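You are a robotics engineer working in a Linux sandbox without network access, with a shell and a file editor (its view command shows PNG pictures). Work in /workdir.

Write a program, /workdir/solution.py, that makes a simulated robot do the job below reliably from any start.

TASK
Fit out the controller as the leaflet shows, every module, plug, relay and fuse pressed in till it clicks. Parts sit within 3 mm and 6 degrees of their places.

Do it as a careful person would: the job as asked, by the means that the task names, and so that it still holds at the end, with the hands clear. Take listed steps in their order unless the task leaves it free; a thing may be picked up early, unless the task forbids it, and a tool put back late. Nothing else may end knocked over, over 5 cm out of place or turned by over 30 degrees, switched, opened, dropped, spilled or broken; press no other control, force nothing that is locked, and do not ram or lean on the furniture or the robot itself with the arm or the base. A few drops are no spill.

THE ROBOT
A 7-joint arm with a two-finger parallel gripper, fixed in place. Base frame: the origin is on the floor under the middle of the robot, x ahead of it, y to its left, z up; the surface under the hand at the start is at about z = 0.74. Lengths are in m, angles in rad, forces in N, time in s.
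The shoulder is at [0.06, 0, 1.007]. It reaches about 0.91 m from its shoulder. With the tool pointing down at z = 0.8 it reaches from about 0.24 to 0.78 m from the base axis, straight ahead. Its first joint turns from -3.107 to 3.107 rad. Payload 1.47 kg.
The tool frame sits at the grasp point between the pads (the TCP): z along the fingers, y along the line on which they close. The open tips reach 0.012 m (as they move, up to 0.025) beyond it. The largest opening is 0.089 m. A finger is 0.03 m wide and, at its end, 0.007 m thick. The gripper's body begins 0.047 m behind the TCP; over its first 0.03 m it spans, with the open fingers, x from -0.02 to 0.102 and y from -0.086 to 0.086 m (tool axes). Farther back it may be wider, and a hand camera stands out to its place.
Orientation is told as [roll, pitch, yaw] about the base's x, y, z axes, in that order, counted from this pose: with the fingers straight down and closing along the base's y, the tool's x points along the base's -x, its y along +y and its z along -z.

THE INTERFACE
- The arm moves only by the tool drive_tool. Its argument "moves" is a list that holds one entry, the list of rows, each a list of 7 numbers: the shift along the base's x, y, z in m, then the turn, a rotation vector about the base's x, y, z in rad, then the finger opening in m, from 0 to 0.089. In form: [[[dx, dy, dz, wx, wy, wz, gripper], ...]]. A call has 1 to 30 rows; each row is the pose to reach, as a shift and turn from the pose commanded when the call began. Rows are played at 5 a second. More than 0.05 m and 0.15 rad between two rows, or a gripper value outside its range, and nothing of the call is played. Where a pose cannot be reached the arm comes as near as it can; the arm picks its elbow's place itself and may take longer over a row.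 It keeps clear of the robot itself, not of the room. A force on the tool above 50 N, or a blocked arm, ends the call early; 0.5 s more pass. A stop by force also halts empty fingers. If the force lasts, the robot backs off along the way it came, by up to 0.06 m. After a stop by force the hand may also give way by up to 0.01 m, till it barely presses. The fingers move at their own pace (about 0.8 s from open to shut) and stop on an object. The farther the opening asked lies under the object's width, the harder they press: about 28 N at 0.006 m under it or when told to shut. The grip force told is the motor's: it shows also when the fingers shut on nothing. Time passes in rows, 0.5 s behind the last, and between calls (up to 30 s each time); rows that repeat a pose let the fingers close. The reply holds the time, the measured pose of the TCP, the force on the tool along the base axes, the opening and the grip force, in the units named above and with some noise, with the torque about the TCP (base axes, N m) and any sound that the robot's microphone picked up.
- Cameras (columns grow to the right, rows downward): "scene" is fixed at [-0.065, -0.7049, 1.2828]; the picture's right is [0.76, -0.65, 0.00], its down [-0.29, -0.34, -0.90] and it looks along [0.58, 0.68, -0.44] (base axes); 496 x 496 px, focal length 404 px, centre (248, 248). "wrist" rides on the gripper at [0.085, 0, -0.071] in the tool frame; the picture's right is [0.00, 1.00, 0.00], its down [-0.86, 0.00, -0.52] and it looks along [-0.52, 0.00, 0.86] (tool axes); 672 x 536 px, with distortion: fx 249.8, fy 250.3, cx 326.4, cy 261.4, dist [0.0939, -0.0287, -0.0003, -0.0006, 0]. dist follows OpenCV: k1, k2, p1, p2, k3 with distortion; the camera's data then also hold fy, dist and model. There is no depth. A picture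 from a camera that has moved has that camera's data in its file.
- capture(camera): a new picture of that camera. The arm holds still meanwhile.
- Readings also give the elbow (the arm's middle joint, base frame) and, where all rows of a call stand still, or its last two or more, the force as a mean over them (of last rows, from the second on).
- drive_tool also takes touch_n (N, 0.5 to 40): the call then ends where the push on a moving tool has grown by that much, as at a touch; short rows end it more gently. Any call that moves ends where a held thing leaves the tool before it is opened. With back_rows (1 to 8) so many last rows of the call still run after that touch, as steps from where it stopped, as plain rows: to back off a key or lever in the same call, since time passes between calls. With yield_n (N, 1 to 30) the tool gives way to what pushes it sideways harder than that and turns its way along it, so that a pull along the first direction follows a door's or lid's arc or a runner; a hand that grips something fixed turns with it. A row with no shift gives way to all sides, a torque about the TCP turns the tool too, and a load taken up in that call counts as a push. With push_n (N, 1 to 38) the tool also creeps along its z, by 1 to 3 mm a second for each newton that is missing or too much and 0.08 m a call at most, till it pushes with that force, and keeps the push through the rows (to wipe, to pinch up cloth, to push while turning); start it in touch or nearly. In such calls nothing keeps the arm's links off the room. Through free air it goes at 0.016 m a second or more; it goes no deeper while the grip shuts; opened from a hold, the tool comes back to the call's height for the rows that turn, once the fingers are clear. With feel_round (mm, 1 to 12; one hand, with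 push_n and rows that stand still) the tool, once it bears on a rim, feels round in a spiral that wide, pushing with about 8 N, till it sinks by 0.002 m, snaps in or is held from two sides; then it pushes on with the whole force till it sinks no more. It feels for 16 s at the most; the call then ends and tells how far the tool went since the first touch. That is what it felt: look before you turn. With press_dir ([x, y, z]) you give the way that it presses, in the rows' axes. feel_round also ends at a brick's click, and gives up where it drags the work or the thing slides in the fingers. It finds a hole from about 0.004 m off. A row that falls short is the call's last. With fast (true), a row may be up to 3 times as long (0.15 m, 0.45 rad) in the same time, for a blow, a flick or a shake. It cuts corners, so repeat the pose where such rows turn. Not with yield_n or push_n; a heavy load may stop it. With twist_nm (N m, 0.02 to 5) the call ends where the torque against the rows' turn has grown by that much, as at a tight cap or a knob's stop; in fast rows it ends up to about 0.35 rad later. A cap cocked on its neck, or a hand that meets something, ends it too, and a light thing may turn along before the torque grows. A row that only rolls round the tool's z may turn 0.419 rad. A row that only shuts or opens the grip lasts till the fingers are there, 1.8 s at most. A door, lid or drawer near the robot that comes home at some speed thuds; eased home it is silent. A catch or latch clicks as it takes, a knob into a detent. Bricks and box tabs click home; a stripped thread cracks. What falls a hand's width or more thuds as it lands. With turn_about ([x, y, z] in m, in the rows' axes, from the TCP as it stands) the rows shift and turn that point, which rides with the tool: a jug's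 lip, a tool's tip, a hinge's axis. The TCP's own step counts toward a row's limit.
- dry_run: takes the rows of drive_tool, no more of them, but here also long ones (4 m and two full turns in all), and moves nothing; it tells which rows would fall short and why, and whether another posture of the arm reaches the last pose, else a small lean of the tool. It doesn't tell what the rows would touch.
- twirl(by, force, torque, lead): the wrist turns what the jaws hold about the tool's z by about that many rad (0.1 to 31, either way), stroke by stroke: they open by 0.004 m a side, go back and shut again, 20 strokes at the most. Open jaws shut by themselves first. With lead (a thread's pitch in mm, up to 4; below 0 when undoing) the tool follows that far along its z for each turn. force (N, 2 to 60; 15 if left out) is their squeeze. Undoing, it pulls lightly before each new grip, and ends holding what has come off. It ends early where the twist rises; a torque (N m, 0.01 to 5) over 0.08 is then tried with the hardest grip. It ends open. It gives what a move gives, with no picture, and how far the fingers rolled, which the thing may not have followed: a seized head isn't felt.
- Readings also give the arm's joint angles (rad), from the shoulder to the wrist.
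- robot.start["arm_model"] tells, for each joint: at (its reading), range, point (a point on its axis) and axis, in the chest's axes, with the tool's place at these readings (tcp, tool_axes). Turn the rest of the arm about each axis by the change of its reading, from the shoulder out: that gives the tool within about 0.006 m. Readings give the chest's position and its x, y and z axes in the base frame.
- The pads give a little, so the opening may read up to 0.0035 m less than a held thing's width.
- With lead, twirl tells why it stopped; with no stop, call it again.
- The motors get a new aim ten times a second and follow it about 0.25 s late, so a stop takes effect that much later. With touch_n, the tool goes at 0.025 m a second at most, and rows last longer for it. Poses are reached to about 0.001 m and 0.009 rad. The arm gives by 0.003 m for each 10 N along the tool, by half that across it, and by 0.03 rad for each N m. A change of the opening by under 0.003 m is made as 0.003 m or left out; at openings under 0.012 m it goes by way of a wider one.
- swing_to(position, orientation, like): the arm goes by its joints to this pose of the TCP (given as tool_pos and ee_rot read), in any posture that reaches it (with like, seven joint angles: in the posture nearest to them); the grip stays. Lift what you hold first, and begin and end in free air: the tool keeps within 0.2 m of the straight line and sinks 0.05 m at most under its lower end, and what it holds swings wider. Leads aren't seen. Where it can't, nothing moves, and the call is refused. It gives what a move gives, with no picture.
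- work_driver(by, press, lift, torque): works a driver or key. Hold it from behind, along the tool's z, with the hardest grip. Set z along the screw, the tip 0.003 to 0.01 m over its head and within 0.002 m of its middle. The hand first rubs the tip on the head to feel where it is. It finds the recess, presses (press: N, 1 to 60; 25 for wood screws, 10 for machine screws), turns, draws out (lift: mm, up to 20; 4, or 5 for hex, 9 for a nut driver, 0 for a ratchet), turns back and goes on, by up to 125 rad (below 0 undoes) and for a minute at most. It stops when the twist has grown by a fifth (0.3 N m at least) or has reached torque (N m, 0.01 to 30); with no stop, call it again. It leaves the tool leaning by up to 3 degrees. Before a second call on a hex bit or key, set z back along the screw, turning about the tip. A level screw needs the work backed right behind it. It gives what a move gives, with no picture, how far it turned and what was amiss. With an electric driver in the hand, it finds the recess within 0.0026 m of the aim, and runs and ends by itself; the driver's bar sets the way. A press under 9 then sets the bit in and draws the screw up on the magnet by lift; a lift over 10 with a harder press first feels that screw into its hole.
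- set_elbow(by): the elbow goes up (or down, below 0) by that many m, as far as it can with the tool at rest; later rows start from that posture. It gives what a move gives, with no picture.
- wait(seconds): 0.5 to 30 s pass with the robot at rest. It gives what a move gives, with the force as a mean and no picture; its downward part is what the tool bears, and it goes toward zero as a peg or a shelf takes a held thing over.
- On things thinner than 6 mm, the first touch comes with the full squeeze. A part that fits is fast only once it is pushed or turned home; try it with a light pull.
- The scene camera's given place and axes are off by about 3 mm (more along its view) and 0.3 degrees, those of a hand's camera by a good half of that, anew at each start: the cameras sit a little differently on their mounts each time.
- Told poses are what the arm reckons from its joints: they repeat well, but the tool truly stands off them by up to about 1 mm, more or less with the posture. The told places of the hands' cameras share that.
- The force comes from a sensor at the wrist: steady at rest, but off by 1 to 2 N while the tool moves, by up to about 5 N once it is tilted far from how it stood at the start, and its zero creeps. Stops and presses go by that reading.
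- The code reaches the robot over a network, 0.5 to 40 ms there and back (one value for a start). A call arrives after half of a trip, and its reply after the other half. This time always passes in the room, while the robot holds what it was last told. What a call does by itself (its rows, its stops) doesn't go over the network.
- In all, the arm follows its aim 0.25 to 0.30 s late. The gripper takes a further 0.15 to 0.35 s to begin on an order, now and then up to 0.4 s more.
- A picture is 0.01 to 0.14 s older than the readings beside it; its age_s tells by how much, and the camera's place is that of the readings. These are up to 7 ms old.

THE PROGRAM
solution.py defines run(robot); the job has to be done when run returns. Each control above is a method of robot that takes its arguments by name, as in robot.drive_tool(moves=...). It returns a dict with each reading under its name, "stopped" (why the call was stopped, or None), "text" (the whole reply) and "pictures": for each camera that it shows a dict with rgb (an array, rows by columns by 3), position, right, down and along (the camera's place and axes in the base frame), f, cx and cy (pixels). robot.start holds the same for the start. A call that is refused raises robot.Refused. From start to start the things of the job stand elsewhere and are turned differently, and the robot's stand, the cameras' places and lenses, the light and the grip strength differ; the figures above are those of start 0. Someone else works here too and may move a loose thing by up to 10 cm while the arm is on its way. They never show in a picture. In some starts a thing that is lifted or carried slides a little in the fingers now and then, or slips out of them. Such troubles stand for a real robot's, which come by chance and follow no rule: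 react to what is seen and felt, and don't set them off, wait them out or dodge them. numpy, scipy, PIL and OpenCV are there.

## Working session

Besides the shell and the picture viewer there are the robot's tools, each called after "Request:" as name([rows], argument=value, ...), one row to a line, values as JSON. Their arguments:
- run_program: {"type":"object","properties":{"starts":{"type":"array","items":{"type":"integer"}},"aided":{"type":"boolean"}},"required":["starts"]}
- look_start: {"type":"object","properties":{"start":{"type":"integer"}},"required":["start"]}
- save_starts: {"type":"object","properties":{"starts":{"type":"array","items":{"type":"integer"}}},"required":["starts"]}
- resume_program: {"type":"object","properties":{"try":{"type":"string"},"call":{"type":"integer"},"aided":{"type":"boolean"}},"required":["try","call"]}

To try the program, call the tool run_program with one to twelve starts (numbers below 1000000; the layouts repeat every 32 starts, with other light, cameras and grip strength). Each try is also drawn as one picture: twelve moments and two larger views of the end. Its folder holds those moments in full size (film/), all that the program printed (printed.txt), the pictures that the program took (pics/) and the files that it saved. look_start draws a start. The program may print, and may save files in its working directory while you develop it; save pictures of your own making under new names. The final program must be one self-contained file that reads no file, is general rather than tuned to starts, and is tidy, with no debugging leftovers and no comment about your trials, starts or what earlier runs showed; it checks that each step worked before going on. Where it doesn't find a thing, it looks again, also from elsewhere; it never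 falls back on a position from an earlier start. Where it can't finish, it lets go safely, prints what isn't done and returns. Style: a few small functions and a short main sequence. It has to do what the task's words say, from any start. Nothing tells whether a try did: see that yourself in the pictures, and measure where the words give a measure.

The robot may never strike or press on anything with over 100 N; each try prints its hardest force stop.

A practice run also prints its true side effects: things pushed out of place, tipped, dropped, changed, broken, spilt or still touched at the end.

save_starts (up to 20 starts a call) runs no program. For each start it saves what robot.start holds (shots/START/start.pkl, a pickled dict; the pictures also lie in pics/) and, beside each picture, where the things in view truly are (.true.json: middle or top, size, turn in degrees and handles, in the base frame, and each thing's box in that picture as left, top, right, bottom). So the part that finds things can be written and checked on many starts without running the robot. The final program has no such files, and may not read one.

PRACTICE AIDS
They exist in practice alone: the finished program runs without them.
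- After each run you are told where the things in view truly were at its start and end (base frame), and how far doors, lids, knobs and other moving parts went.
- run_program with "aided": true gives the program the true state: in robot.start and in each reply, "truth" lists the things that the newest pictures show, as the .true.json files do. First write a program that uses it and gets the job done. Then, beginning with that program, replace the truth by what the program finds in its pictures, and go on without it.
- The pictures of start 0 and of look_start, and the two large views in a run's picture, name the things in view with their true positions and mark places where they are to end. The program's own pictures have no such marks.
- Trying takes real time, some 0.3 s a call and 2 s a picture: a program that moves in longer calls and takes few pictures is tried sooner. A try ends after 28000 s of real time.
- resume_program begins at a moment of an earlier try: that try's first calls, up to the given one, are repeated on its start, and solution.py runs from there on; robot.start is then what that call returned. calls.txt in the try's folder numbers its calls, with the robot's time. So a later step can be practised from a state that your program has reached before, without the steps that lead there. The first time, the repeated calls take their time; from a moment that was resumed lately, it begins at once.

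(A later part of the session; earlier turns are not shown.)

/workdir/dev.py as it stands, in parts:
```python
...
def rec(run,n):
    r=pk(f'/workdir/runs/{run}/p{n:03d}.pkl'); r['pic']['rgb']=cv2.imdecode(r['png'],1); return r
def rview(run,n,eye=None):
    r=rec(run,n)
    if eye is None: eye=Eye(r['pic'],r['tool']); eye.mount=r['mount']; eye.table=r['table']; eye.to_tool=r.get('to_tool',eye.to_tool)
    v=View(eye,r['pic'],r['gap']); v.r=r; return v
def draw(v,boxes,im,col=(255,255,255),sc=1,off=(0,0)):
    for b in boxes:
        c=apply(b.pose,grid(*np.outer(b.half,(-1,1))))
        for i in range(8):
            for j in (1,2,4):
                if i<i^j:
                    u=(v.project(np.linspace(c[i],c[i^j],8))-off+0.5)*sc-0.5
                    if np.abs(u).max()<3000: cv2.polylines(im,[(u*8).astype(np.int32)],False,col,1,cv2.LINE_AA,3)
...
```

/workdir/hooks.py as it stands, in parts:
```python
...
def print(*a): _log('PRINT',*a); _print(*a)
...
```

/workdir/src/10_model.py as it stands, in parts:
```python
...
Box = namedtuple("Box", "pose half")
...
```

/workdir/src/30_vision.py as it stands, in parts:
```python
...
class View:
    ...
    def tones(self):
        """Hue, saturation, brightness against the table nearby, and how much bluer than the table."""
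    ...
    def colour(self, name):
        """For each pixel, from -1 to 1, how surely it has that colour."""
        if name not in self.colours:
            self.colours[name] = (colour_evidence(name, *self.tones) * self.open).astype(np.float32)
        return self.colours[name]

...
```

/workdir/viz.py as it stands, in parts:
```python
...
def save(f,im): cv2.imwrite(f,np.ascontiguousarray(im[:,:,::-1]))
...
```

Request:
run_program(starts=[32,33,34,35,36,37,39,40], aided=true)

```text
start 32: the program ran to its end; ended at 1485 s after 1198 calls; force stops 0; side effects: none; picture: runs/018_start32/film.png
truly, at the start (base frame, m): grey power module middle [0.785, 0.338, 0.771], turned -91.0 degrees; orange supply plug middle [0.478, -0.186, 0.753], turned -91.0 degrees; black processor module middle [0.699, -0.285, 0.771], turned -90.0 degrees; purple memory key middle [0.706, 0.266, 0.753], turned -99.0 degrees; blue input module middle [0.672, 0.306, 0.771], turned -92.0 degrees; blue terminal plug middle [0.696, 0.222, 0.753], turned -125.0 degrees; red output module middle [0.798, -0.362, 0.771], turned -91.0 degrees; red terminal plug middle [0.507, -0.367, 0.753], turned -101.0 degrees; yellow analogue module middle [0.686, -0.377, 0.771], turned -116.0 degrees; yellow terminal plug middle [0.601, -0.318, 0.753], turned -91.0 degrees; green bus module middle [0.794, 0.173, 0.771], turned -78.0 degrees; green terminal plug middle [0.636, 0.207, 0.753], turned -81.0 degrees; plug-in relay middle [0.439, 0.342, 0.758], turned -84.0 degrees; plug-in relay middle [0.382, -0.245, 0.758], turned -47.0 degrees; plug-in relay middle [0.426, 0.237, 0.758], turned -98.0 degrees; plug-in relay middle [0.399, -0.338, 0.758], turned -70.0 degrees
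truly, at the end (base frame, m): grey power module middle [0.646, 0.116, 0.787], turned -90.0 degrees; orange supply plug middle [0.478, -0.186, 0.753], turned -91.0 degrees; black processor module middle [0.646, 0.048, 0.787], turned -90.0 degrees; purple memory key middle [0.706, 0.266, 0.753], turned -99.0 degrees; blue input module middle [0.646, -0.01, 0.788], turned -90.0 degrees; red output module middle [0.646, -0.062, 0.787], turned -90.0 degrees; red terminal plug middle [0.507, -0.367, 0.753], turned -101.0 degrees; yellow analogue module middle [0.646, -0.114, 0.787], turned -90.0 degrees; yellow terminal plug middle [0.601, -0.318, 0.753], turned -91.0 degrees; green bus module middle [0.794, 0.173, 0.771], turned -78.0 degrees; green terminal plug middle [0.636, 0.207, 0.753], turned -81.0 degrees; plug-in relay middle [0.439, 0.342, 0.758], turned -84.0 degrees; plug-in relay middle [0.382, -0.245, 0.758], turned -47.0 degrees; plug-in relay middle [0.426, 0.237, 0.758], turned -98.0 degrees; plug-in relay middle [0.399, -0.338, 0.758], turned -70.0 degrees; plug-in relay middle [0.485, 0.212, 0.758], turned -76.0 degrees
bus module: it is nowhere to be seen
bus module: it is nowhere to be seen
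bus module: it is nowhere to be seen
bus module: it is nowhere to be seen
bus module: it is nowhere to be seen
bus module: it is nowhere to be seen
bus module: it is nowhere to be seen
bus module: it is nowhere to be seen
bus module: it is nowhere to be seen
bus module: it is nowhere to be seen
bus module: it is nowhere to be seen
bus module: it is nowhere to be seen
bus module: it is nowhere to be seen
bus module: it is nowhere to be seen
Not fitted: bus module, supply plug, memory key, blue plug, red plug, yellow plug, green plug, relay, relay, relay, relay, relay, 1 A fuse, 2 A fuse, 4 A fuse

start 33: the program crashed; ended at 134 s after 90 calls; force stops 0; side effects: none; picture: runs/018_start33/film.png
truly, at the start (base frame, m): grey power module middle [0.786, 0.333, 0.771], turned -66.0 degrees; orange supply plug middle [0.516, -0.227, 0.753], turned -77.0 degrees; black processor module middle [0.727, -0.252, 0.771], turned -115.0 degrees; purple memory key middle [0.473, 0.427, 0.753], turned -109.0 degrees; blue input module middle [0.659, 0.352, 0.771], turned -80.0 degrees; blue terminal plug middle [0.565, 0.309, 0.753], turned -84.0 degrees; red output module middle [0.788, -0.349, 0.771], turned -75.0 degrees; red terminal plug middle [0.463, -0.27, 0.753], turned -102.0 degrees; yellow analogue module middle [0.678, -0.379, 0.771], turned -107.0 degrees; yellow terminal plug middle [0.589, -0.335, 0.753], turned -114.0 degrees; green bus module middle [0.66, 0.215, 0.771], turned -76.0 degrees; green terminal plug middle [0.574, 0.232, 0.753], turned -59.0 degrees; plug-in relay middle [0.413, 0.32, 0.758], turned -84.0 degrees; plug-in relay middle [0.394, -0.168, 0.758], turned -114.0 degrees; plug-in relay middle [0.405, 0.258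, 0.758], turned -86.0 degrees; plug-in relay middle [0.366, -0.239, 0.758], turned -54.0 degrees
truly, at the end (base frame, m): grey power module middle [0.65, 0.116, 0.795], turned -90.0 degrees; orange supply plug middle [0.516, -0.227, 0.753], turned -77.0 degrees; black processor module middle [0.727, -0.252, 0.771], turned -115.0 degrees; purple memory key middle [0.473, 0.427, 0.753], turned -109.0 degrees; blue input module middle [0.659, 0.352, 0.771], turned -80.0 degrees; blue terminal plug middle [0.565, 0.309, 0.753], turned -84.0 degrees; red output module middle [0.788, -0.349, 0.771], turned -75.0 degrees; red terminal plug middle [0.463, -0.27, 0.753], turned -102.0 degrees; yellow analogue module middle [0.678, -0.379, 0.771], turned -107.0 degrees; yellow terminal plug middle [0.589, -0.335, 0.753], turned -114.0 degrees; green bus module middle [0.66, 0.215, 0.771], turned -76.0 degrees; green terminal plug middle [0.574, 0.232, 0.753], turned -59.0 degrees; plug-in relay middle [0.413, 0.32, 0.758], turned -84.0 degrees; plug-in relay middle [0.394, -0.168, 0.758], turned -114.0 degrees; plug-in relay middle [0.405, 0.258, 0.758], turned -86.0 degrees; plug-in relay middle [0.366, -0.239, 0.758], turned -54.0 degrees
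power module: the hand did not get where it should
Traceback (most recent call last):
  File "solution.py", line 1307, in run
    while steps and fit(cell, steps[0][0], cell.board @ steps[0][1]):
                    ~~~^^^^^^^^^^^^^^^^^^^^^^^^^^^^^^^^^^^^^^^^^^^^^
  File "solution.py", line 1290, in fit
    part, move = choose(cell, kind, seat)
                 ~~~~~~^^^^^^^^^^^^^^^^^^
  File "solution.py", line 1365, in g
    r=f(*a,**k)
  File "solution.py", line 1184, in choose
    parts = sorted(cell.locate(kind), key=lambda part: length(part.pose[:3, 3] - seat[:3, 3]))
                   ~~~~~~~~~~~^^^^^^
  File "solution.py", line 1175, in locate
    self.survey()
    ~~~~~~~~~~~^^
  File "solution.py", line 1365, in g
    r=f(*a,**k)
  File "solution.py", line 1145, in survey
    worth = self.search(part, views, EVERYWHERE)
  File "solution.py", line 1132, in search
    worth, frame = find_part(self.match(part, views), region, guess)
                   ~~~~~~~~~^^^^^^^^^^^^^^^^^^^^^^^^^^^^^^^^^^^^^^^^
  File "solution.py", line 1365, in g
    r=f(*a,**k)
  File "solution.py", line 741, in find_part
    for spot in likely_spots(match, region):
                ~~~~~~~~~~~~^^^^^^^^^^^^^^^
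  File "solution.py", line 708, in likely_spots
    for view, at in zip(match.views, pixels)).T
                                              ^
AttributeError: 'int' object has no attribute 'T'

start 34: the program did not end by itself; ended at 54 s after 55 calls; force stops 0; side effects: none; picture: runs/018_start34/film.png
truly, at the start (base frame, m): grey power module middle [0.688, 0.385, 0.771], turned -113.0 degrees; orange supply plug middle [0.617, -0.238, 0.753], turned -81.0 degrees; black processor module middle [0.772, -0.241, 0.771], turned -69.0 degrees; purple memory key middle [0.471, 0.426, 0.753], turned -77.0 degrees; blue input module middle [0.681, 0.293, 0.771], turned -98.0 degrees; blue terminal plug middle [0.461, 0.186, 0.753], turned -114.0 degrees; red output module middle [0.647, -0.429, 0.771], turned -88.0 degrees; red terminal plug middle [0.441, -0.258, 0.753], turned -89.0 degrees; yellow analogue module middle [0.672, -0.355, 0.771], turned -79.0 degrees; yellow terminal plug middle [0.595, -0.373, 0.753], turned -89.0 degrees; green bus module middle [0.656, 0.229, 0.771], turned -107.0 degrees; green terminal plug middle [0.546, 0.209, 0.753], turned -104.0 degrees; plug-in relay middle [0.425, 0.392, 0.758], turned -105.0 degrees; plug-in relay middle [0.417, -0.203, 0.758], turned -57.0 degrees; plug-in relay middle [0.369, 0.174, 0.758], turned -71.0 degrees; plug-in relay middle [0.399, -0.329, 0.758], turned -70.0 degrees
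truly, at the end (base frame, m): grey power module middle [0.688, 0.385, 0.771], turned -113.0 degrees; orange supply plug middle [0.617, -0.238, 0.753], turned -81.0 degrees; black processor module middle [0.772, -0.241, 0.771], turned -69.0 degrees; purple memory key middle [0.471, 0.426, 0.753], turned -77.0 degrees; blue input module middle [0.681, 0.293, 0.771], turned -98.0 degrees; blue terminal plug middle [0.461, 0.186, 0.753], turned -114.0 degrees; red output module middle [0.647, -0.429, 0.771], turned -88.0 degrees; red terminal plug middle [0.441, -0.258, 0.753], turned -89.0 degrees; yellow analogue module middle [0.672, -0.355, 0.771], turned -79.0 degrees; yellow terminal plug middle [0.595, -0.373, 0.753], turned -89.0 degrees; green bus module middle [0.656, 0.229, 0.771], turned -107.0 degrees; green terminal plug middle [0.546, 0.209, 0.753], turned -104.0 degrees; plug-in relay middle [0.425, 0.392, 0.758], turned -105.0 degrees; plug-in relay middle [0.417, -0.203, 0.758], turned -57.0 degrees; plug-in relay middle [0.369, 0.174, 0.758], turned -71.0 degrees; plug-in relay middle [0.399, -0.329, 0.758], turned -70.0 degrees

start 35: the program did not end by itself; ended at 56 s after 55 calls; force stops 0; side effects: none; picture: runs/018_start35/film.png
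truly, at the start (base frame, m): grey power module middle [0.793, 0.364, 0.771], turned -70.0 degrees; orange supply plug middle [0.474, -0.224, 0.753], turned -87.0 degrees; black processor module middle [0.679, -0.231, 0.771], turned -90.0 degrees; purple memory key middle [0.524, 0.43, 0.753], turned -99.0 degrees; blue input module middle [0.671, 0.362, 0.771], turned -61.0 degrees; blue terminal plug middle [0.459, 0.287, 0.753], turned -96.0 degrees; red output module middle [0.789, -0.426, 0.771], turned -126.0 degrees; red terminal plug middle [0.669, -0.329, 0.753], turned -89.0 degrees; yellow analogue module middle [0.751, -0.336, 0.771], turned -55.0 degrees; yellow terminal plug middle [0.492, -0.272, 0.753], turned -91.0 degrees; green bus module middle [0.695, 0.229, 0.771], turned -112.0 degrees; green terminal plug middle [0.591, 0.22, 0.753], turned -112.0 degrees; plug-in relay middle [0.412, 0.338, 0.758], turned -123.0 degrees; plug-in relay middle [0.465, -0.179, 0.758], turned -58.0 degrees; plug-in relay middle [0.418, 0.239, 0.758], turned -114.0 degrees; plug-in relay middle [0.475, -0.331, 0.758], turned -112.0 degrees
truly, at the end (base frame, m): grey power module middle [0.793, 0.364, 0.771], turned -70.0 degrees; orange supply plug middle [0.474, -0.224, 0.753], turned -87.0 degrees; black processor module middle [0.679, -0.231, 0.771], turned -90.0 degrees; purple memory key middle [0.524, 0.43, 0.753], turned -99.0 degrees; blue input module middle [0.671, 0.362, 0.771], turned -61.0 degrees; blue terminal plug middle [0.459, 0.287, 0.753], turned -96.0 degrees; red output module middle [0.789, -0.426, 0.771], turned -126.0 degrees; red terminal plug middle [0.669, -0.329, 0.753], turned -89.0 degrees; yellow analogue module middle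 [0.751, -0.336, 0.771], turned -55.0 degrees; yellow terminal plug middle [0.492, -0.272, 0.753], turned -91.0 degrees; green bus module middle [0.695, 0.229, 0.771], turned -112.0 degrees; green terminal plug middle [0.591, 0.22, 0.753], turned -112.0 degrees; plug-in relay middle [0.412, 0.338, 0.758], turned -123.0 degrees; plug-in relay middle [0.465, -0.179, 0.758], turned -58.0 degrees; plug-in relay middle [0.418, 0.239, 0.758], turned -114.0 degrees; plug-in relay middle [0.475, -0.331, 0.758], turned -112.0 degrees

start 36: the program crashed; ended at 130 s after 77 calls; force stops 0; side effects: none; picture: runs/018_start36/film.png
truly, at the start (base frame, m): grey power module middle [0.793, 0.293, 0.771], turned -68.0 degrees; orange supply plug middle [0.552, -0.305, 0.753], turned -112.0 degrees; black processor module middle [0.744, -0.268, 0.771], turned -93.0 degrees; purple memory key middle [0.516, 0.345, 0.753], turned -117.0 degrees; blue input module middle [0.68, 0.3, 0.771], turned -113.0 degrees; blue terminal plug middle [0.512, 0.292, 0.753], turned -66.0 degrees; red output module middle [0.71, -0.469, 0.771], turned -63.0 degrees; red terminal plug middle [0.465, -0.314, 0.753], turned -59.0 degrees; yellow analogue module middle [0.764, -0.37, 0.771], turned -56.0 degrees; yellow terminal plug middle [0.616, -0.324, 0.753], turned -65.0 degrees; green bus module middle [0.676, 0.213, 0.771], turned -78.0 degrees; green terminal plug middle [0.506, 0.201, 0.753], turned -64.0 degrees; plug-in relay middle [0.404, 0.392, 0.758], turned -77.0 degrees; plug-in relay middle [0.446, -0.163, 0.758], turned -79.0 degrees; plug-in relay middle [0.409, 0.321, 0.758], turned -45.0 degrees; plug-in relay middle [0.599, -0.231, 0.758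], turned -112.0 degrees
truly, at the end (base frame, m): grey power module middle [0.793, 0.293, 0.771], turned -68.0 degrees; orange supply plug middle [0.552, -0.305, 0.753], turned -112.0 degrees; black processor module middle [0.744, -0.268, 0.771], turned -93.0 degrees; purple memory key middle [0.516, 0.345, 0.753], turned -117.0 degrees; blue input module middle [0.68, 0.3, 0.771], turned -113.0 degrees; blue terminal plug middle [0.512, 0.292, 0.753], turned -66.0 degrees; red output module middle [0.71, -0.469, 0.771], turned -63.0 degrees; red terminal plug middle [0.465, -0.314, 0.753], turned -59.0 degrees; yellow analogue module middle [0.764, -0.37, 0.771], turned -56.0 degrees; yellow terminal plug middle [0.616, -0.324, 0.753], turned -65.0 degrees; green bus module middle [0.676, 0.213, 0.771], turned -78.0 degrees; green terminal plug middle [0.506, 0.201, 0.753], turned -64.0 degrees; plug-in relay middle [0.404, 0.392, 0.758], turned -77.0 degrees; plug-in relay middle [0.446, -0.163, 0.758], turned -79.0 degrees; plug-in relay middle [0.409, 0.321, 0.758], turned -45.0 degrees; plug-in relay middle [0.599, -0.231, 0.758], turned -112.0 degrees
power module: the hand has no room to take it
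Traceback (most recent call last):
  File "solution.py", line 1307, in run
    while steps and fit(cell, steps[0][0], cell.board @ steps[0][1]):
                    ~~~^^^^^^^^^^^^^^^^^^^^^^^^^^^^^^^^^^^^^^^^^^^^^
  File "solution.py", line 1290, in fit
    part, move = choose(cell, kind, seat)
                 ~~~~~~^^^^^^^^^^^^^^^^^^
  File "solution.py", line 1365, in g
    r=f(*a,**k)
  File "solution.py", line 1184, in choose
    parts = sorted(cell.locate(kind), key=lambda part: length(part.pose[:3, 3] - seat[:3, 3]))
                   ~~~~~~~~~~~^^^^^^
  File "solution.py", line 1175, in locate
    self.survey()
    ~~~~~~~~~~~^^
  File "solution.py", line 1365, in g
    r=f(*a,**k)
  File "solution.py", line 1145, in survey
    worth = self.search(part, views, EVERYWHERE)
  File "solution.py", line 1132, in search
    worth, frame = find_part(self.match(part, views), region, guess)
                   ~~~~~~~~~^^^^^^^^^^^^^^^^^^^^^^^^^^^^^^^^^^^^^^^^
  File "solution.py", line 1365, in g
    r=f(*a,**k)
  File "solution.py", line 741, in find_part
    for spot in likely_spots(match, region):
                ~~~~~~~~~~~~^^^^^^^^^^^^^^^
  File "solution.py", line 708, in likely_spots
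    for view, at in zip(match.views, pixels)).T
                                              ^
AttributeError: 'int' object has no attribute 'T'

start 37: the program ran to its end; ended at 835 s after 551 calls; force stops 0; side effects: none; picture: runs/018_start37/film.png
truly, at the start (base frame, m): grey power module middle [0.735, 0.401, 0.771], turned -96.0 degrees; orange supply plug middle [0.48, -0.157, 0.753], turned -58.0 degrees; black processor module middle [0.677, -0.246, 0.771], turned -87.0 degrees; purple memory key middle [0.525, 0.434, 0.753], turned -120.0 degrees; blue input module middle [0.78, 0.235, 0.771], turned -86.0 degrees; blue terminal plug middle [0.513, 0.248, 0.753], turned -124.0 degrees; red output module middle [0.777, -0.44, 0.771], turned -49.0 degrees; red terminal plug middle [0.587, -0.399, 0.753], turned -101.0 degrees; yellow analogue module middle [0.674, -0.307, 0.771], turned -100.0 degrees; yellow terminal plug middle [0.446, -0.326, 0.753], turned -117.0 degrees; green bus module middle [0.674, 0.219, 0.771], turned -90.0 degrees; green terminal plug middle [0.595, 0.255, 0.753], turned -127.0 degrees; plug-in relay middle [0.398, 0.355, 0.758], turned -91.0 degrees; plug-in relay middle [0.444, -0.206, 0.758], turned -89.0 degrees; plug-in relay middle [0.458, 0.329, 0.758], turned -107.0 degrees; plug-in relay middle [0.639, -0.4, 0.758], turned -119.0 degrees
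truly, at the end (base frame, m): grey power module middle [0.646, 0.116, 0.787], turned -90.0 degrees; orange supply plug middle [0.628, 0.116, 0.825], turned -90.0 degrees; black processor module middle [0.646, 0.048, 0.787], turned -90.0 degrees; purple memory key middle [0.628, 0.048, 0.825], turned -90.0 degrees; blue input module middle [0.646, -0.01, 0.787], turned -90.0 degrees; blue terminal plug middle [0.628, -0.01, 0.825], turned -90.0 degrees; red output module middle [0.646, -0.062, 0.787], turned -90.0 degrees; red terminal plug middle [0.628, -0.062, 0.825], turned -90.0 degrees; yellow analogue module middle [0.646, -0.114, 0.787], turned -90.0 degrees; yellow terminal plug middle [0.628, -0.114, 0.825], turned -89.0 degrees; green bus module middle [0.646, -0.166, 0.787], turned -90.0 degrees; green terminal plug middle [0.628, -0.166, 0.825], turned -90.0 degrees; plug-in relay middle [0.539, -0.006, 0.776], turned -90.0 degrees; plug-in relay middle [0.539, 0.04, 0.776], turned -90.0 degrees; plug-in relay middle [0.539, 0.086, 0.776], turned -90.0 degrees; plug-in relay middle [0.539, -0.052, 0.776], turned -90.0 degrees
All parts are fitted.

start 39: the program ran to its end; ended at 968 s after 591 calls; force stops 0; side effects: none; picture: runs/018_start39/film.png
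truly, at the start (base frame, m): grey power module middle [0.767, 0.406, 0.771], turned -73.0 degrees; orange supply plug middle [0.617, -0.255, 0.753], turned -91.0 degrees; black processor module middle [0.695, -0.27, 0.771], turned -84.0 degrees; purple memory key middle [0.512, 0.408, 0.753], turned -90.0 degrees; blue input module middle [0.669, 0.306, 0.771], turned -117.0 degrees; blue terminal plug middle [0.546, 0.306, 0.753], turned -89.0 degrees; red output module middle [0.753, -0.425, 0.771], turned -73.0 degrees; red terminal plug middle [0.522, -0.26, 0.753], turned -109.0 degrees; yellow analogue module middle [0.717, -0.341, 0.771], turned -104.0 degrees; yellow terminal plug middle [0.462, -0.319, 0.753], turned -106.0 degrees; green bus module middle [0.694, 0.217, 0.771], turned -61.0 degrees; green terminal plug middle [0.527, 0.201, 0.753], turned -70.0 degrees; plug-in relay middle [0.459, 0.394, 0.758], turned -101.0 degrees; plug-in relay middle [0.467, -0.145, 0.758], turned -63.0 degrees; plug-in relay middle [0.451, 0.176, 0.758], turned -122.0 degrees; plug-in relay middle [0.468, -0.251, 0.758], turned -119.0 degrees
truly, at the end (base frame, m): grey power module middle [0.646, 0.116, 0.787], turned -90.0 degrees; orange supply plug middle [0.628, 0.116, 0.825], turned -90.0 degrees; black processor module middle [0.645, 0.048, 0.787], turned -90.0 degrees; purple memory key middle [0.628, 0.048, 0.825], turned -90.0 degrees; blue input module middle [0.646, -0.01, 0.787], turned -90.0 degrees; blue terminal plug middle [0.628, -0.01, 0.825], turned -90.0 degrees; red output module middle [0.646, -0.062, 0.787], turned -90.0 degrees; red terminal plug middle [0.628, -0.062, 0.825], turned -90.0 degrees; yellow analogue module middle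 [0.646, -0.114, 0.787], turned -90.0 degrees; yellow terminal plug middle [0.628, -0.114, 0.825], turned -90.0 degrees; green bus module middle [0.646, -0.166, 0.787], turned -90.0 degrees; green terminal plug middle [0.628, -0.166, 0.825], turned -90.0 degrees; plug-in relay middle [0.539, -0.052, 0.776], turned -90.0 degrees; plug-in relay middle [0.539, 0.04, 0.776], turned -89.0 degrees; plug-in relay middle [0.539, 0.132, 0.776], turned -90.0 degrees; plug-in relay middle [0.539, -0.006, 0.776], turned -90.0 degrees
All parts are fitted.

start 40: the program ran to its end; ended at 975 s after 609 calls; force stops 0; side effects: none; picture: runs/018_start40/film.png
truly, at the start (base frame, m): grey power module middle [0.702, 0.369, 0.771], turned -88.0 degrees; orange supply plug middle [0.555, -0.245, 0.753], turned -93.0 degrees; black processor module middle [0.758, -0.266, 0.771], turned -56.0 degrees; purple memory key middle [0.497, 0.421, 0.753], turned -116.0 degrees; blue input module middle [0.674, 0.294, 0.771], turned -102.0 degrees; blue terminal plug middle [0.464, 0.248, 0.753], turned -67.0 degrees; red output module middle [0.781, -0.428, 0.771], turned -49.0 degrees; red terminal plug middle [0.637, -0.418, 0.753], turned -84.0 degrees; yellow analogue module middle [0.675, -0.356, 0.771], turned -71.0 degrees; yellow terminal plug middle [0.46, -0.2, 0.753], turned -119.0 degrees; green bus module middle [0.653, 0.194, 0.771], turned -79.0 degrees; green terminal plug middle [0.574, 0.261, 0.753], turned -52.0 degrees; plug-in relay middle [0.45, 0.341, 0.758], turned -57.0 degrees; plug-in relay middle [0.466, -0.271, 0.758], turned -116.0 degrees; plug-in relay middle [0.471, 0.18, 0.758], turned -48.0 degrees; plug-in relay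 middle [0.395, -0.236, 0.758], turned -76.0 degrees
truly, at the end (base frame, m): grey power module middle [0.646, 0.116, 0.787], turned -90.0 degrees; orange supply plug middle [0.628, 0.116, 0.825], turned -91.0 degrees; black processor module middle [0.646, 0.048, 0.787], turned -90.0 degrees; purple memory key middle [0.628, 0.048, 0.825], turned -90.0 degrees; blue input module middle [0.646, -0.01, 0.787], turned -90.0 degrees; blue terminal plug middle [0.628, -0.01, 0.825], turned -90.0 degrees; red output module middle [0.646, -0.062, 0.787], turned -90.0 degrees; red terminal plug middle [0.628, -0.062, 0.825], turned -90.0 degrees; yellow analogue module middle [0.646, -0.114, 0.787], turned -90.0 degrees; yellow terminal plug middle [0.628, -0.114, 0.825], turned -90.0 degrees; green bus module middle [0.646, -0.166, 0.787], turned -90.0 degrees; green terminal plug middle [0.628, -0.166, 0.825], turned -90.0 degrees; plug-in relay middle [0.539, -0.052, 0.776], turned -90.0 degrees; plug-in relay middle [0.539, -0.006, 0.776], turned -90.0 degrees; plug-in relay middle [0.539, 0.086, 0.776], turned -90.0 degrees; plug-in relay middle [0.539, 0.04, 0.776], turned -89.0 degrees
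relay: the fingers did not shut on it squarely
All parts are fitted.
```

```bash
cd /workdir && rm -rf runs/*/pics; cat > lg.sh <<'EOF'
#!/bin/bash
# lg.sh run [from-time] [lines]
sed -E 's/\|[0-9]+\|/|/; s/ +/ /g; s/region \[([^]]*)\]/r[\1]/; s/\[([0-9]+), ([0-9]+, ){3,}([0-9]+)\]/[\1..\3]/; s/up\[-?0.0, -?0.0, 1.0\]//g' runs/$1/log.txt | awk -F'[[|]' -v t=${2:-0} '$2>=t' | grep -Ev "${4:-ZZZ}" | cut -c1-200 | head -${3:-40}
EOF
chmod +x lg.sh; for s in 34 35; do echo == $s; tail -n 4 runs/018_start$s/log.txt | cut -c1-200; cat runs/018_start$s/printed.txt | tail -5; done; echo == 33; ./lg.sh 018_start33 80 30 "find (relay|.*plug|.*fuse|memory)"; echo == 36; ./lg.sh 018_start36 80 30 "find (relay|.*plug|.*fuse|memory)"; free -g; dmesg 2>/dev/null | tail -3
```

```text
== 34
[54|74|p18]  find green plug [9, 10, 11, 12, 13, 14, 15, 16, 17, 18] region [0.589, -0.007, 0.339] 0.71 [546.3 209.7 753. ] yaw166 up[0.0, 0.0, 1.0]  ERR[0.3 0.7 0. ] dyaw180 tilt0
[54|76|p18]  find relay [9, 10, 11, 12, 13, 14, 15, 16, 17, 18] region [0.589, -0.007, 0.339] 0.65 [ 399.6 -329.5  758. ] yaw-161 up[0.0, 0.0, 1.0]  ERR[ 0.6 -0.5  0. ] dyaw179 tilt0
[54|77|p18]  find relay [9, 10, 11, 12, 13, 14, 15, 16, 17, 18] region [0.589, -0.007, 0.339] 0.68 [523.8 288.  758. ] yaw153 up[0.0, 0.0, 1.0]  ERR[  98.8 -104.     0. ] dyaw168 tilt0
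[54|79|p18]  find relay [9, 10, 11, 12, 13, 14, 15, 16, 17, 18] region [0.589, -0.007, 0.339] 0.69 [425.9 392.2 758. ] yaw-14 up[0.0, 0.0, 1.0]  ERR[0.9 0.2 0. ] dyaw1 tilt0
== 35
[56|83|p18]  find relay [9, 10, 11, 12, 13, 14, 15, 16, 17, 18] region [0.589, -0.007, 0.339] 0.63 [ 475.7 -330.1  758. ] yaw-22 up[0.0, 0.0, 1.0]  ERR[0.7 0.9 0. ] dyaw0 tilt0
[56|84|p18]  find relay [9, 10, 11, 12, 13, 14, 15, 16, 17, 18] region [0.589, -0.007, 0.339] 0.61 [ 466.2 -178.4  758. ] yaw-148 up[0.0, 0.0, 1.0]  ERR[1.2 0.6 0. ] dyaw-180 tilt0
[56|85|p18]  find relay [9, 10, 11, 12, 13, 14, 15, 16, 17, 18] region [0.589, -0.007, 0.339] 0.64 [411.9 338.7 758. ] yaw-32 up[0.0, 0.0, 1.0]  ERR[-0.1  0.7  0. ] dyaw1 tilt0
[56|93|p18]  find relay [9, 10, 11, 12, 13, 14, 15, 16, 17, 18] region [0.589, -0.007, 0.339] 0.64 [374.5 175.6 758. ] yaw177 up[0.0, 0.0, 1.0]  ERR[-43.5 -63.4   0. ] dyaw-159 tilt0
== 33
[82|p20] held (array([ 0.3, -0.6, -0. ]), [0.31, 0.42], ' ERR[-0.1 -1. 0.3] dyaw-0 tilt0')
[82|p20] gripped 0.048 27.6
[87|p21] slide 0.84 [ 0.1 -0. 0.2] [-0. 0.1 -0. ] ERR[-0.7 -1.3 0.4] dyaw0 tilt0
[92|p21] drive fell short [ 0.5 0.3 16.2] [ 0.2 -0.2 -0. ] [ 0.3 -0.5 0.7]
[111|p21] press {'feel_round': 5} snaps 0 went [-3.5 -0.3 -4.7] [9.4 2.6 1.5]
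[112|p21] drive fell short [-5.1 -1.8 -4.8] [-0.2 1.5 -0.1] [ 0.8 0.2 -2.6]
[114|p22] slide 0.27 [0.5 0. 1.8] [ 0. -1.3 0. ] ERR[-5.9 -0.4 10.2] dyaw-0 tilt8
[116|p22] drive fell short [0.1 0.2 3.2] [-0.1 0.1 0. ] [-2.3 -0.6 3.4]
[116|p22] PRINT power module: the hand did not get where it should
[117|p22] drive fell short [-0.8 0.2 -3.7] [ 0.1 -0.1 0.1] [ 0.8 0. -2.7]
[120|p22] drive fell short [ 0.5 -0.3 75.5] [-0. 0.1 0. ] [ 0.6 -0.1 -3.1]
[123|p22] EXAMINE power module lost
[134|p23] reply ['out of reach, approached as far as the arm can: row 2 (row 2: the arm is stretched; short by 0.01 m and 0.0 ra']
[134|p23] drive fell short [-46.3 -8.7 45.6] [ 0. -0.1 -0. ] [ 0.6 -0.1 0.2]
[134|p23] refine power module [0.33, 0.27] moved [-0. 0.1 -0.2] ERR[-55.6 -4.4 -6.6] dyaw-88 tilt8 
[134|p23] refine power module [0.27, 0.26] moved [-0.2 0.2 0.2] ERR[-56.6 -11.8 8.9] dyaw-89 tilt8 
[134|p23] find power module [23] r[0.643, 0.116, 0.255] 0.38 [644.8 117.1 794. ] yaw4  ERR[-3.7 1.2 2.5] dyaw4 tilt8
[134|p23] refine power module [0.35, 0.49] moved [ 3.8 -0.3 -0.4] ERR[0.2 0.8 2.1] dyaw3 tilt8 
[134|p23] refine input module [0.72, 0.74] moved [-0.2 0.7 -0.1] ERR[-0.8 0.3 0.4] dyaw-1 tilt0 
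[134|p23] refine green plug [0.74, 0.72] moved [ 0.2 -0.1 0. ] ERR[ 0.3 -0.1 0. ] dyaw1 tilt0 
[134|p23] refine relay [0.41, 0.75] moved [ 0. -0.1 -0.1] ERR[ 74.9 -145.9 -0.1] dyaw-2 tilt0 
[134|p23] EXAMINE power module doubtful
[134|p23] SURVEY
== 36
[99|p21] refine relay [0.12, 0.25] moved [-0.4 -0.2 -0.3] ERR[174.2 253.1 17.4] dyaw-11 tilt0 DENIED
[99|p21] refine relay [0.18, 0.23] moved [-0. 0.2 0.2] ERR[ 95.3 186.9 28.2] dyaw174 tilt0 DENIED
[99|p21] refine green plug [0.64, 0.57] moved [ 0.6 -0.2 -0.3] ERR[ 0.3 -0.8 -0.3] dyaw0 tilt0 
[99|p21] refine relay [0.47, 0.69] moved [0.1 0.4 0.5] ERR[-0.5 -0.3 0.5] dyaw-1 tilt0 
[99|p21] refine relay [0.43, 0.68] moved [ 0.1 -0.3 0.2] ERR[ 14.6 -168.5 0.2] dyaw-51 tilt0 
[99|p21] EXAMINE power module doubtful
[127|p23] reply ['out of reach, approached as far as the arm can: row 2 (row 2: the arm is stretched; short by 0.029 m and 0.0 r']
[127|p23] drive fell short [-20.2 -7.1 19.9] [-0.1 -0.1 -0.2] [-0.2 0.1 0.3]
[127|p23] find power module [22, 23] r[0.792, 0.292, 0.045] 0.51 [792.2 291.4 768. ] yaw23  ERR[ 0.6 -1. 0.5] dyaw1 tilt0
[127|p23] refine power module [0.46, 0.63] moved [-0.1 0.7 -0.5] ERR[ 0.6 -0.2 -0. ] dyaw1 tilt0 
[127|p23] PRINT power module: the hand has no room to take it
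[130|p23] EXAMINE power module doubtful
[130|p23] SURVEY
               total        used        free      shared  buff/cache   available
Mem:               3           0           3           0           0           3
Swap:              0           0           0
```

```bash
cd /workdir && grep -E "find bus|leaflet|calibrated" runs/018_start32/log.txt | sed -E 's/\[([0-9]+), ([0-9]+, ){3,}([0-9]+)\]/[\1..\3]/' | cut -c1-200 | head -12; grep -h -E "leaflet|calibrated" runs/018_start3[3-9]/log.txt | cut -c1-150
```

```text
[8|8|p2] leaflet 0.74 [764.6   0.3 740. ] yaw1 up[0.0, 0.0, 1.0]
[28|30|p8] calibrated [643.3 -20.3 740. ] yaw0 up[0.0, 0.0, 1.0] [ 1.  -2.7 -0.8]
[54|85|p18]  find bus module [9..18] region [0.589, -0.007, 0.339] 0.09 [814.9 128.2 924.7] yaw-163 up[-0.53, 0.54, 0.65]  ERR[ 17.7 -43.5 155.2] dyaw-175 tilt0
[190|260|p37]  find bus module [28..37] region [0.589, -0.007, 0.339] 0.09 [826.8 126.3 941.2] yaw-175 up[-0.61, 0.41, 0.68]  ERR[ 29.6 -45.1 171.7] dyaw173 tilt0
[262|320|p50]  find bus module [41..50] region [0.589, -0.007, 0.339] 0 None 
[367|422|p64]  find bus module [55..64] region [0.589, -0.007, 0.339] 0.07 [832.1 138.7 949.6] yaw-114 up[0.0, 1.0, -0.0]  ERR[ 34.3 -34.3 178.6] dyaw-126 tilt0
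[443|494|p77]  find bus module [68..77] region [0.589, -0.007, 0.339] 0.09 [827.2 124.7 931.9] yaw-139 up[-0.58, 0.8, 0.15]  ERR[ 29.8 -46.7 160.6] dyaw-151 tilt0
[544|596|p91]  find bus module [82..91] region [0.589, -0.007, 0.339] 0.04 [827.6 140.7 945.7] yaw-125 up[-0.16, 0.94, 0.3]  ERR[ 29.9 -31.8 175.5] dyaw-137 tilt0
[580|632|p101]  find bus module [92..101] region [0.589, -0.007, 0.339] 0.08 [822.7  99.6 940.9] yaw0 up[-1.0, -0.0, -0.0]  ERR[ 25.5 -72.1 168.4] dyaw-12 tilt0
[613|670|p111]  find bus module [102..111] region [0.589, -0.007, 0.339] 0.08 [818.2 138.5 937. ] yaw-137 up[0.0, 1.0, -0.0]  ERR[ 20.7 -33.  166. ] dyaw-149 tilt0
[648|709|p121]  find bus module [112..121] region [0.589, -0.007, 0.339] 0.07 [826.7 130.5 923.7] yaw-127 up[-0.63, 0.63, 0.45]  ERR[ 29.  -42.7 153.3] dyaw-139 tilt0
[683|741|p131]  find bus module [122..131] region [0.589, -0.007, 0.339] 0.09 [817.8 125.  938.2] yaw-164 up[-0.23, 0.79, 0.56]  ERR[ 21.1 -45.8 168.8] dyaw-176 tilt0
[8|7|p2] leaflet 0.92 [773.9  21.  740. ] yaw-4 up[0.0, 0.0, 1.0]
[29|25|p8] calibrated [643.3 -19.9 740. ] yaw0 up[0.0, 0.0, 1.0] [-0.7 -1.3  0.2]
[8|8|p2] leaflet 1.4 [753.5  43.7 740. ] yaw1 up[0.0, 0.0, 1.0]
[29|26|p8] calibrated [644.5 -19.6 740.1] yaw0 up[0.0, 0.0, 1.0] [-0.9  0.2  4.5]
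[8|8|p2] leaflet 1.52 [758.1 -35.  740. ] yaw0 up[0.0, 0.0, 1.0]
[28|26|p8] calibrated [644.3 -19.2 740. ] yaw0 up[0.0, 0.0, 1.0] [-0.9 -0.8 -0.5]
[8|8|p2] leaflet 1.55 [744.2  24.7 740. ] yaw2 up[0.0, 0.0, 1.0]
[28|27|p8] calibrated [643.5 -20.4 739.9] yaw-0 up[0.0, 0.0, 1.0] [ 2.  -0.2 -2.2]
[8|8|p2] leaflet 1.39 [755.9 -87.  740. ] yaw-2 up[0.0, 0.0, 1.0]
[28|27|p8] calibrated [643.8 -19.9 740. ] yaw0 up[0.0, 0.0, 1.0] [1.4 0.7 0.2]
[8|9|p2] leaflet 0.8 [786.1 -58.1 740. ] yaw-3 up[0.0, 0.0, 1.0]
[30|29|p8] calibrated [644.  -20.  740.1] yaw0 up[0.0, 0.0, 1.0] [0.7 0.9 1.4]
```

```bash
cd /workdir && ls runs/018_start34 | grep -v pkl; ./lg.sh 018_start36 0 40 "find (.*plug|.*fuse|memory)|refine" | head -24; grep -h -A0 MOVE runs/018_start33/log.txt | cut -c1-200; python3 - <<'EOF'
from dev import *
ims=[]
for run,n in (('018_start32',1),('018_start32',9),('018_start36',1),('018_start36',9)):
    v=rview(run,n); r=rec(run,12); v.eye.mount=r['mount']; im=np.ascontiguousarray(v.r['pic']['rgb']); draw(v,[Box(*b) for b in r['leaflet']],im,(255,0,255)); ims.append(im)
viz.save('v/a.png',np.vstack([np.hstack(ims[:2]),np.hstack(ims[2:])]))
EOF
```

```text
calls.txt
film
film.png
log.txt
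printed.txt
solution.py
[8|p2] board 0.99 [643.2 -17.7 740. ] yaw-0 
[8|p2] leaflet 1.55 [744.2 24.7 740. ] yaw2 
[28|p8] calibrated [643.5 -20.4 739.9] yaw-0  [ 2. -0.2 -2.2]
[28|p8] SURVEY
[56|p18] find power module [9..18] r[0.589, -0.007, 0.339] 0.36 [792.2 291.9 767.8] yaw23 up[-0.01, -0.0, 1.0] ERR[ 0.6 -0.5 0.3] dyaw1 tilt0
[56|p18] find processor module [9..18] r[0.589, -0.007, 0.339] 0.67 [ 741.7 -268.9 768. ] yaw-3  ERR[-0.8 -1. 0.5] dyaw0 tilt0
[56|p18] find input module [9..18] r[0.589, -0.007, 0.339] 0.64 [677.8 299.5 768. ] yaw-24  ERR[-0.8 -1.1 0.5] dyaw-1 tilt0
[56|p18] find output module [9..18] r[0.589, -0.007, 0.339] 0.72 [ 708.4 -470.6 768. ] yaw27  ERR[-0.2 -0.9 0.5] dyaw-0 tilt0
[56|p18] find analogue module [9..18] r[0.589, -0.007, 0.339] 0.74 [ 762.6 -371.6 768. ] yaw33  ERR[-0.1 -0.7 0.5] dyaw-1 tilt0
[56|p18] find bus module [9..18] r[0.589, -0.007, 0.339] 0.75 [673.9 211.5 768. ] yaw12  ERR[-0.6 -1.2 0.5] dyaw0 tilt0
[56|p18] find relay [9..18] r[0.589, -0.007, 0.339] 0.7 [ 445.4 -163.7 758. ] yaw-170  ERR[-0.6 -0.7 0. ] dyaw179 tilt0
[56|p18] find relay [9..18] r[0.589, -0.007, 0.339] 0.68 [403.6 391.4 758. ] yaw-167  ERR[-0.4 -0.6 0. ] dyaw180 tilt0
[56|p18] find relay [9..18] r[0.589, -0.007, 0.339] 0.67 [423.5 152.8 758. ] yaw-5  ERR[ 14.5 -168.2 0. ] dyaw-50 tilt0
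[56|p18] find relay [9..18] r[0.589, -0.007, 0.339] 0.55 [ 598. -231.9 758. ] yaw160  ERR[-1. -0.9 0. ] dyaw-178 tilt0
[56|p18] find relay [9..18] r[0.589, -0.007, 0.339] 0.27 [527.1 23. 774.6] yaw89 up[-0.0, 1.0, 0.0] ERR[ 81.1 186. 16.6] dyaw78 tilt0
[56|p18] EXAMINE relay lost
[99|p21] find relay [19, 20, 21] r[0.527, 0.023, 0.258] 0.21 [612.5 103.4 776.9] yaw91 up[-0.0, 1.0, -0.0] ERR[ 203.5 -217.6 18.9] dyaw46 tilt0
[99|p21] EXAMINE power module doubtful
[127|p23] reply ['out of reach, approached as far as the arm can: row 2 (row 2: the arm is stretched; short by 0.029 m and 0.0 r']
[127|p23] drive fell short [-20.2 -7.1 19.9] [-0.1 -0.1 -0.2] [-0.2 0.1 0.3]
[127|p23] find power module [22, 23] r[0.792, 0.292, 0.045] 0.51 [792.2 291.4 768. ] yaw23  ERR[ 0.6 -1. 0.5] dyaw1 tilt0
[127|p23] PRINT power module: the hand has no room to take it
[130|p23] EXAMINE power module doubtful
[130|p23] SURVEY
[56|85|p18] MOVE power module seat from [784.1 333.3 768. ] yaw26 up[0.0, 0.0, 1.0] axis 1 lean 25 twist -0.0 tip [ 7.   0.  -5.6]
```

View /workdir/v/a.png

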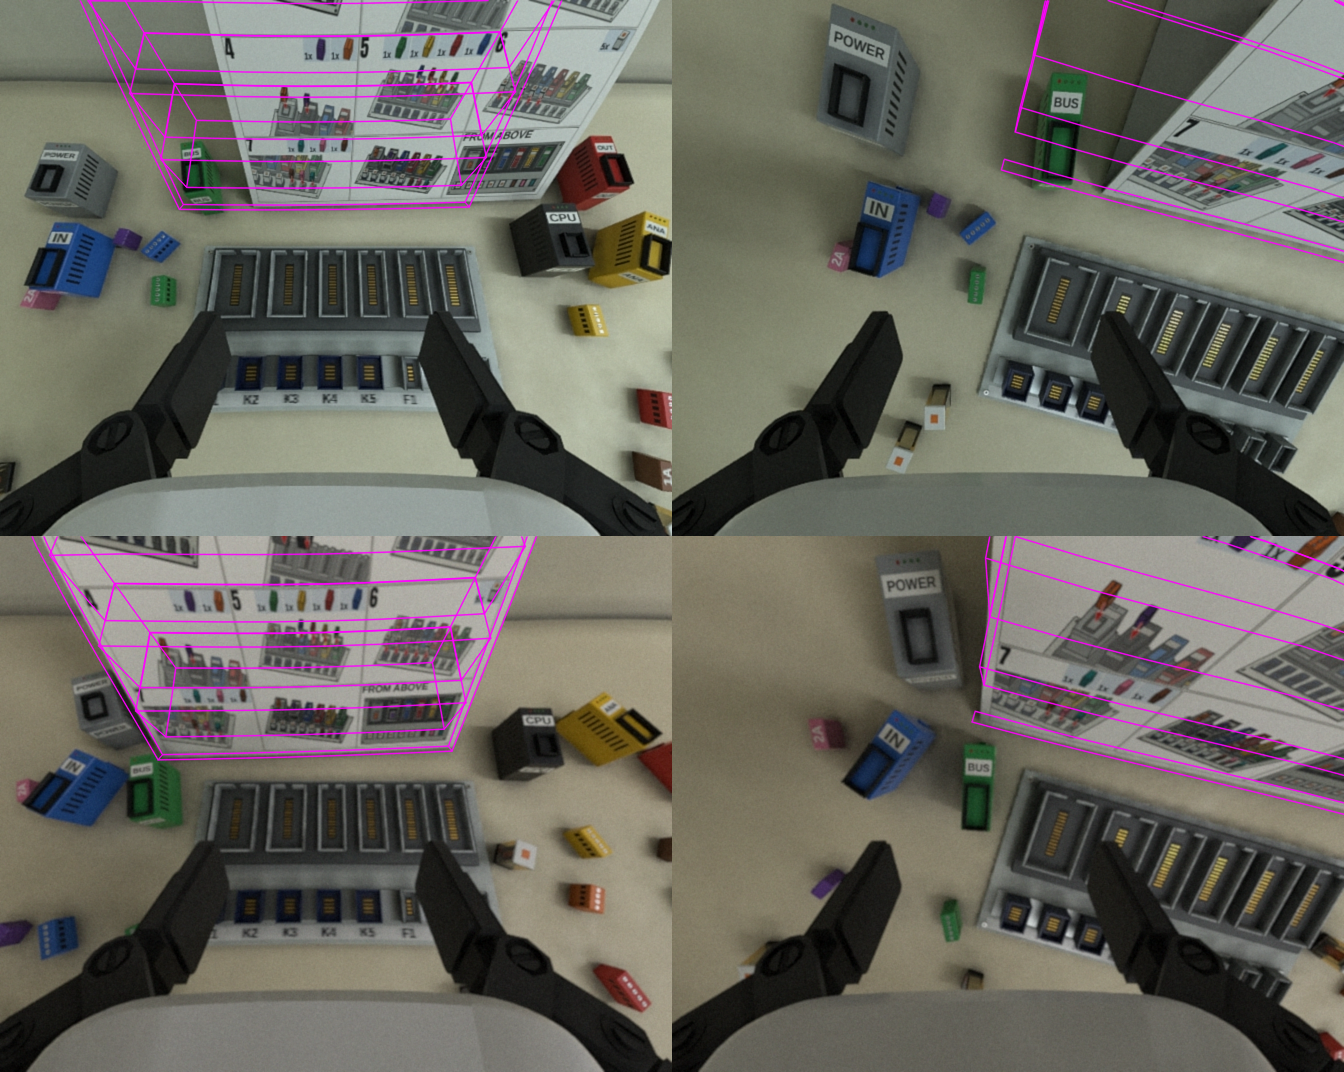

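```bash
cd /workdir && python3 - <<'EOF'
from dev import *
ims=[]
for run in ('018_start32','018_start33','018_start40'):
    r=rec(run,12); row=[]
    v=rview(run,1); v.eye.table=r['table']; im=np.ascontiguousarray(v.r['pic']['rgb']); draw(v,[Box(*b) for b in r['leaflet'][:1]],im,(255,0,255))
    e=v.colour('paper'); b=v.tones[3]; 
    row=[im,np.dstack([np.maximum(-e,0),np.maximum(e,0),0*e])*255,np.dstack([np.clip(128+b*1000,0,255)]*3)]
    ims.append(np.hstack([x[:330] for x in row]).astype(np.uint8)); print(r['table'])
viz.save('v/a.png',cv2.resize(np.vstack(ims),None,fx=0.7,fy=0.7,interpolation=cv2.INTER_AREA))
EOF
```

```text
[126. 130. 113.]
[100. 101.  88.]
[115. 113.  95.]
```

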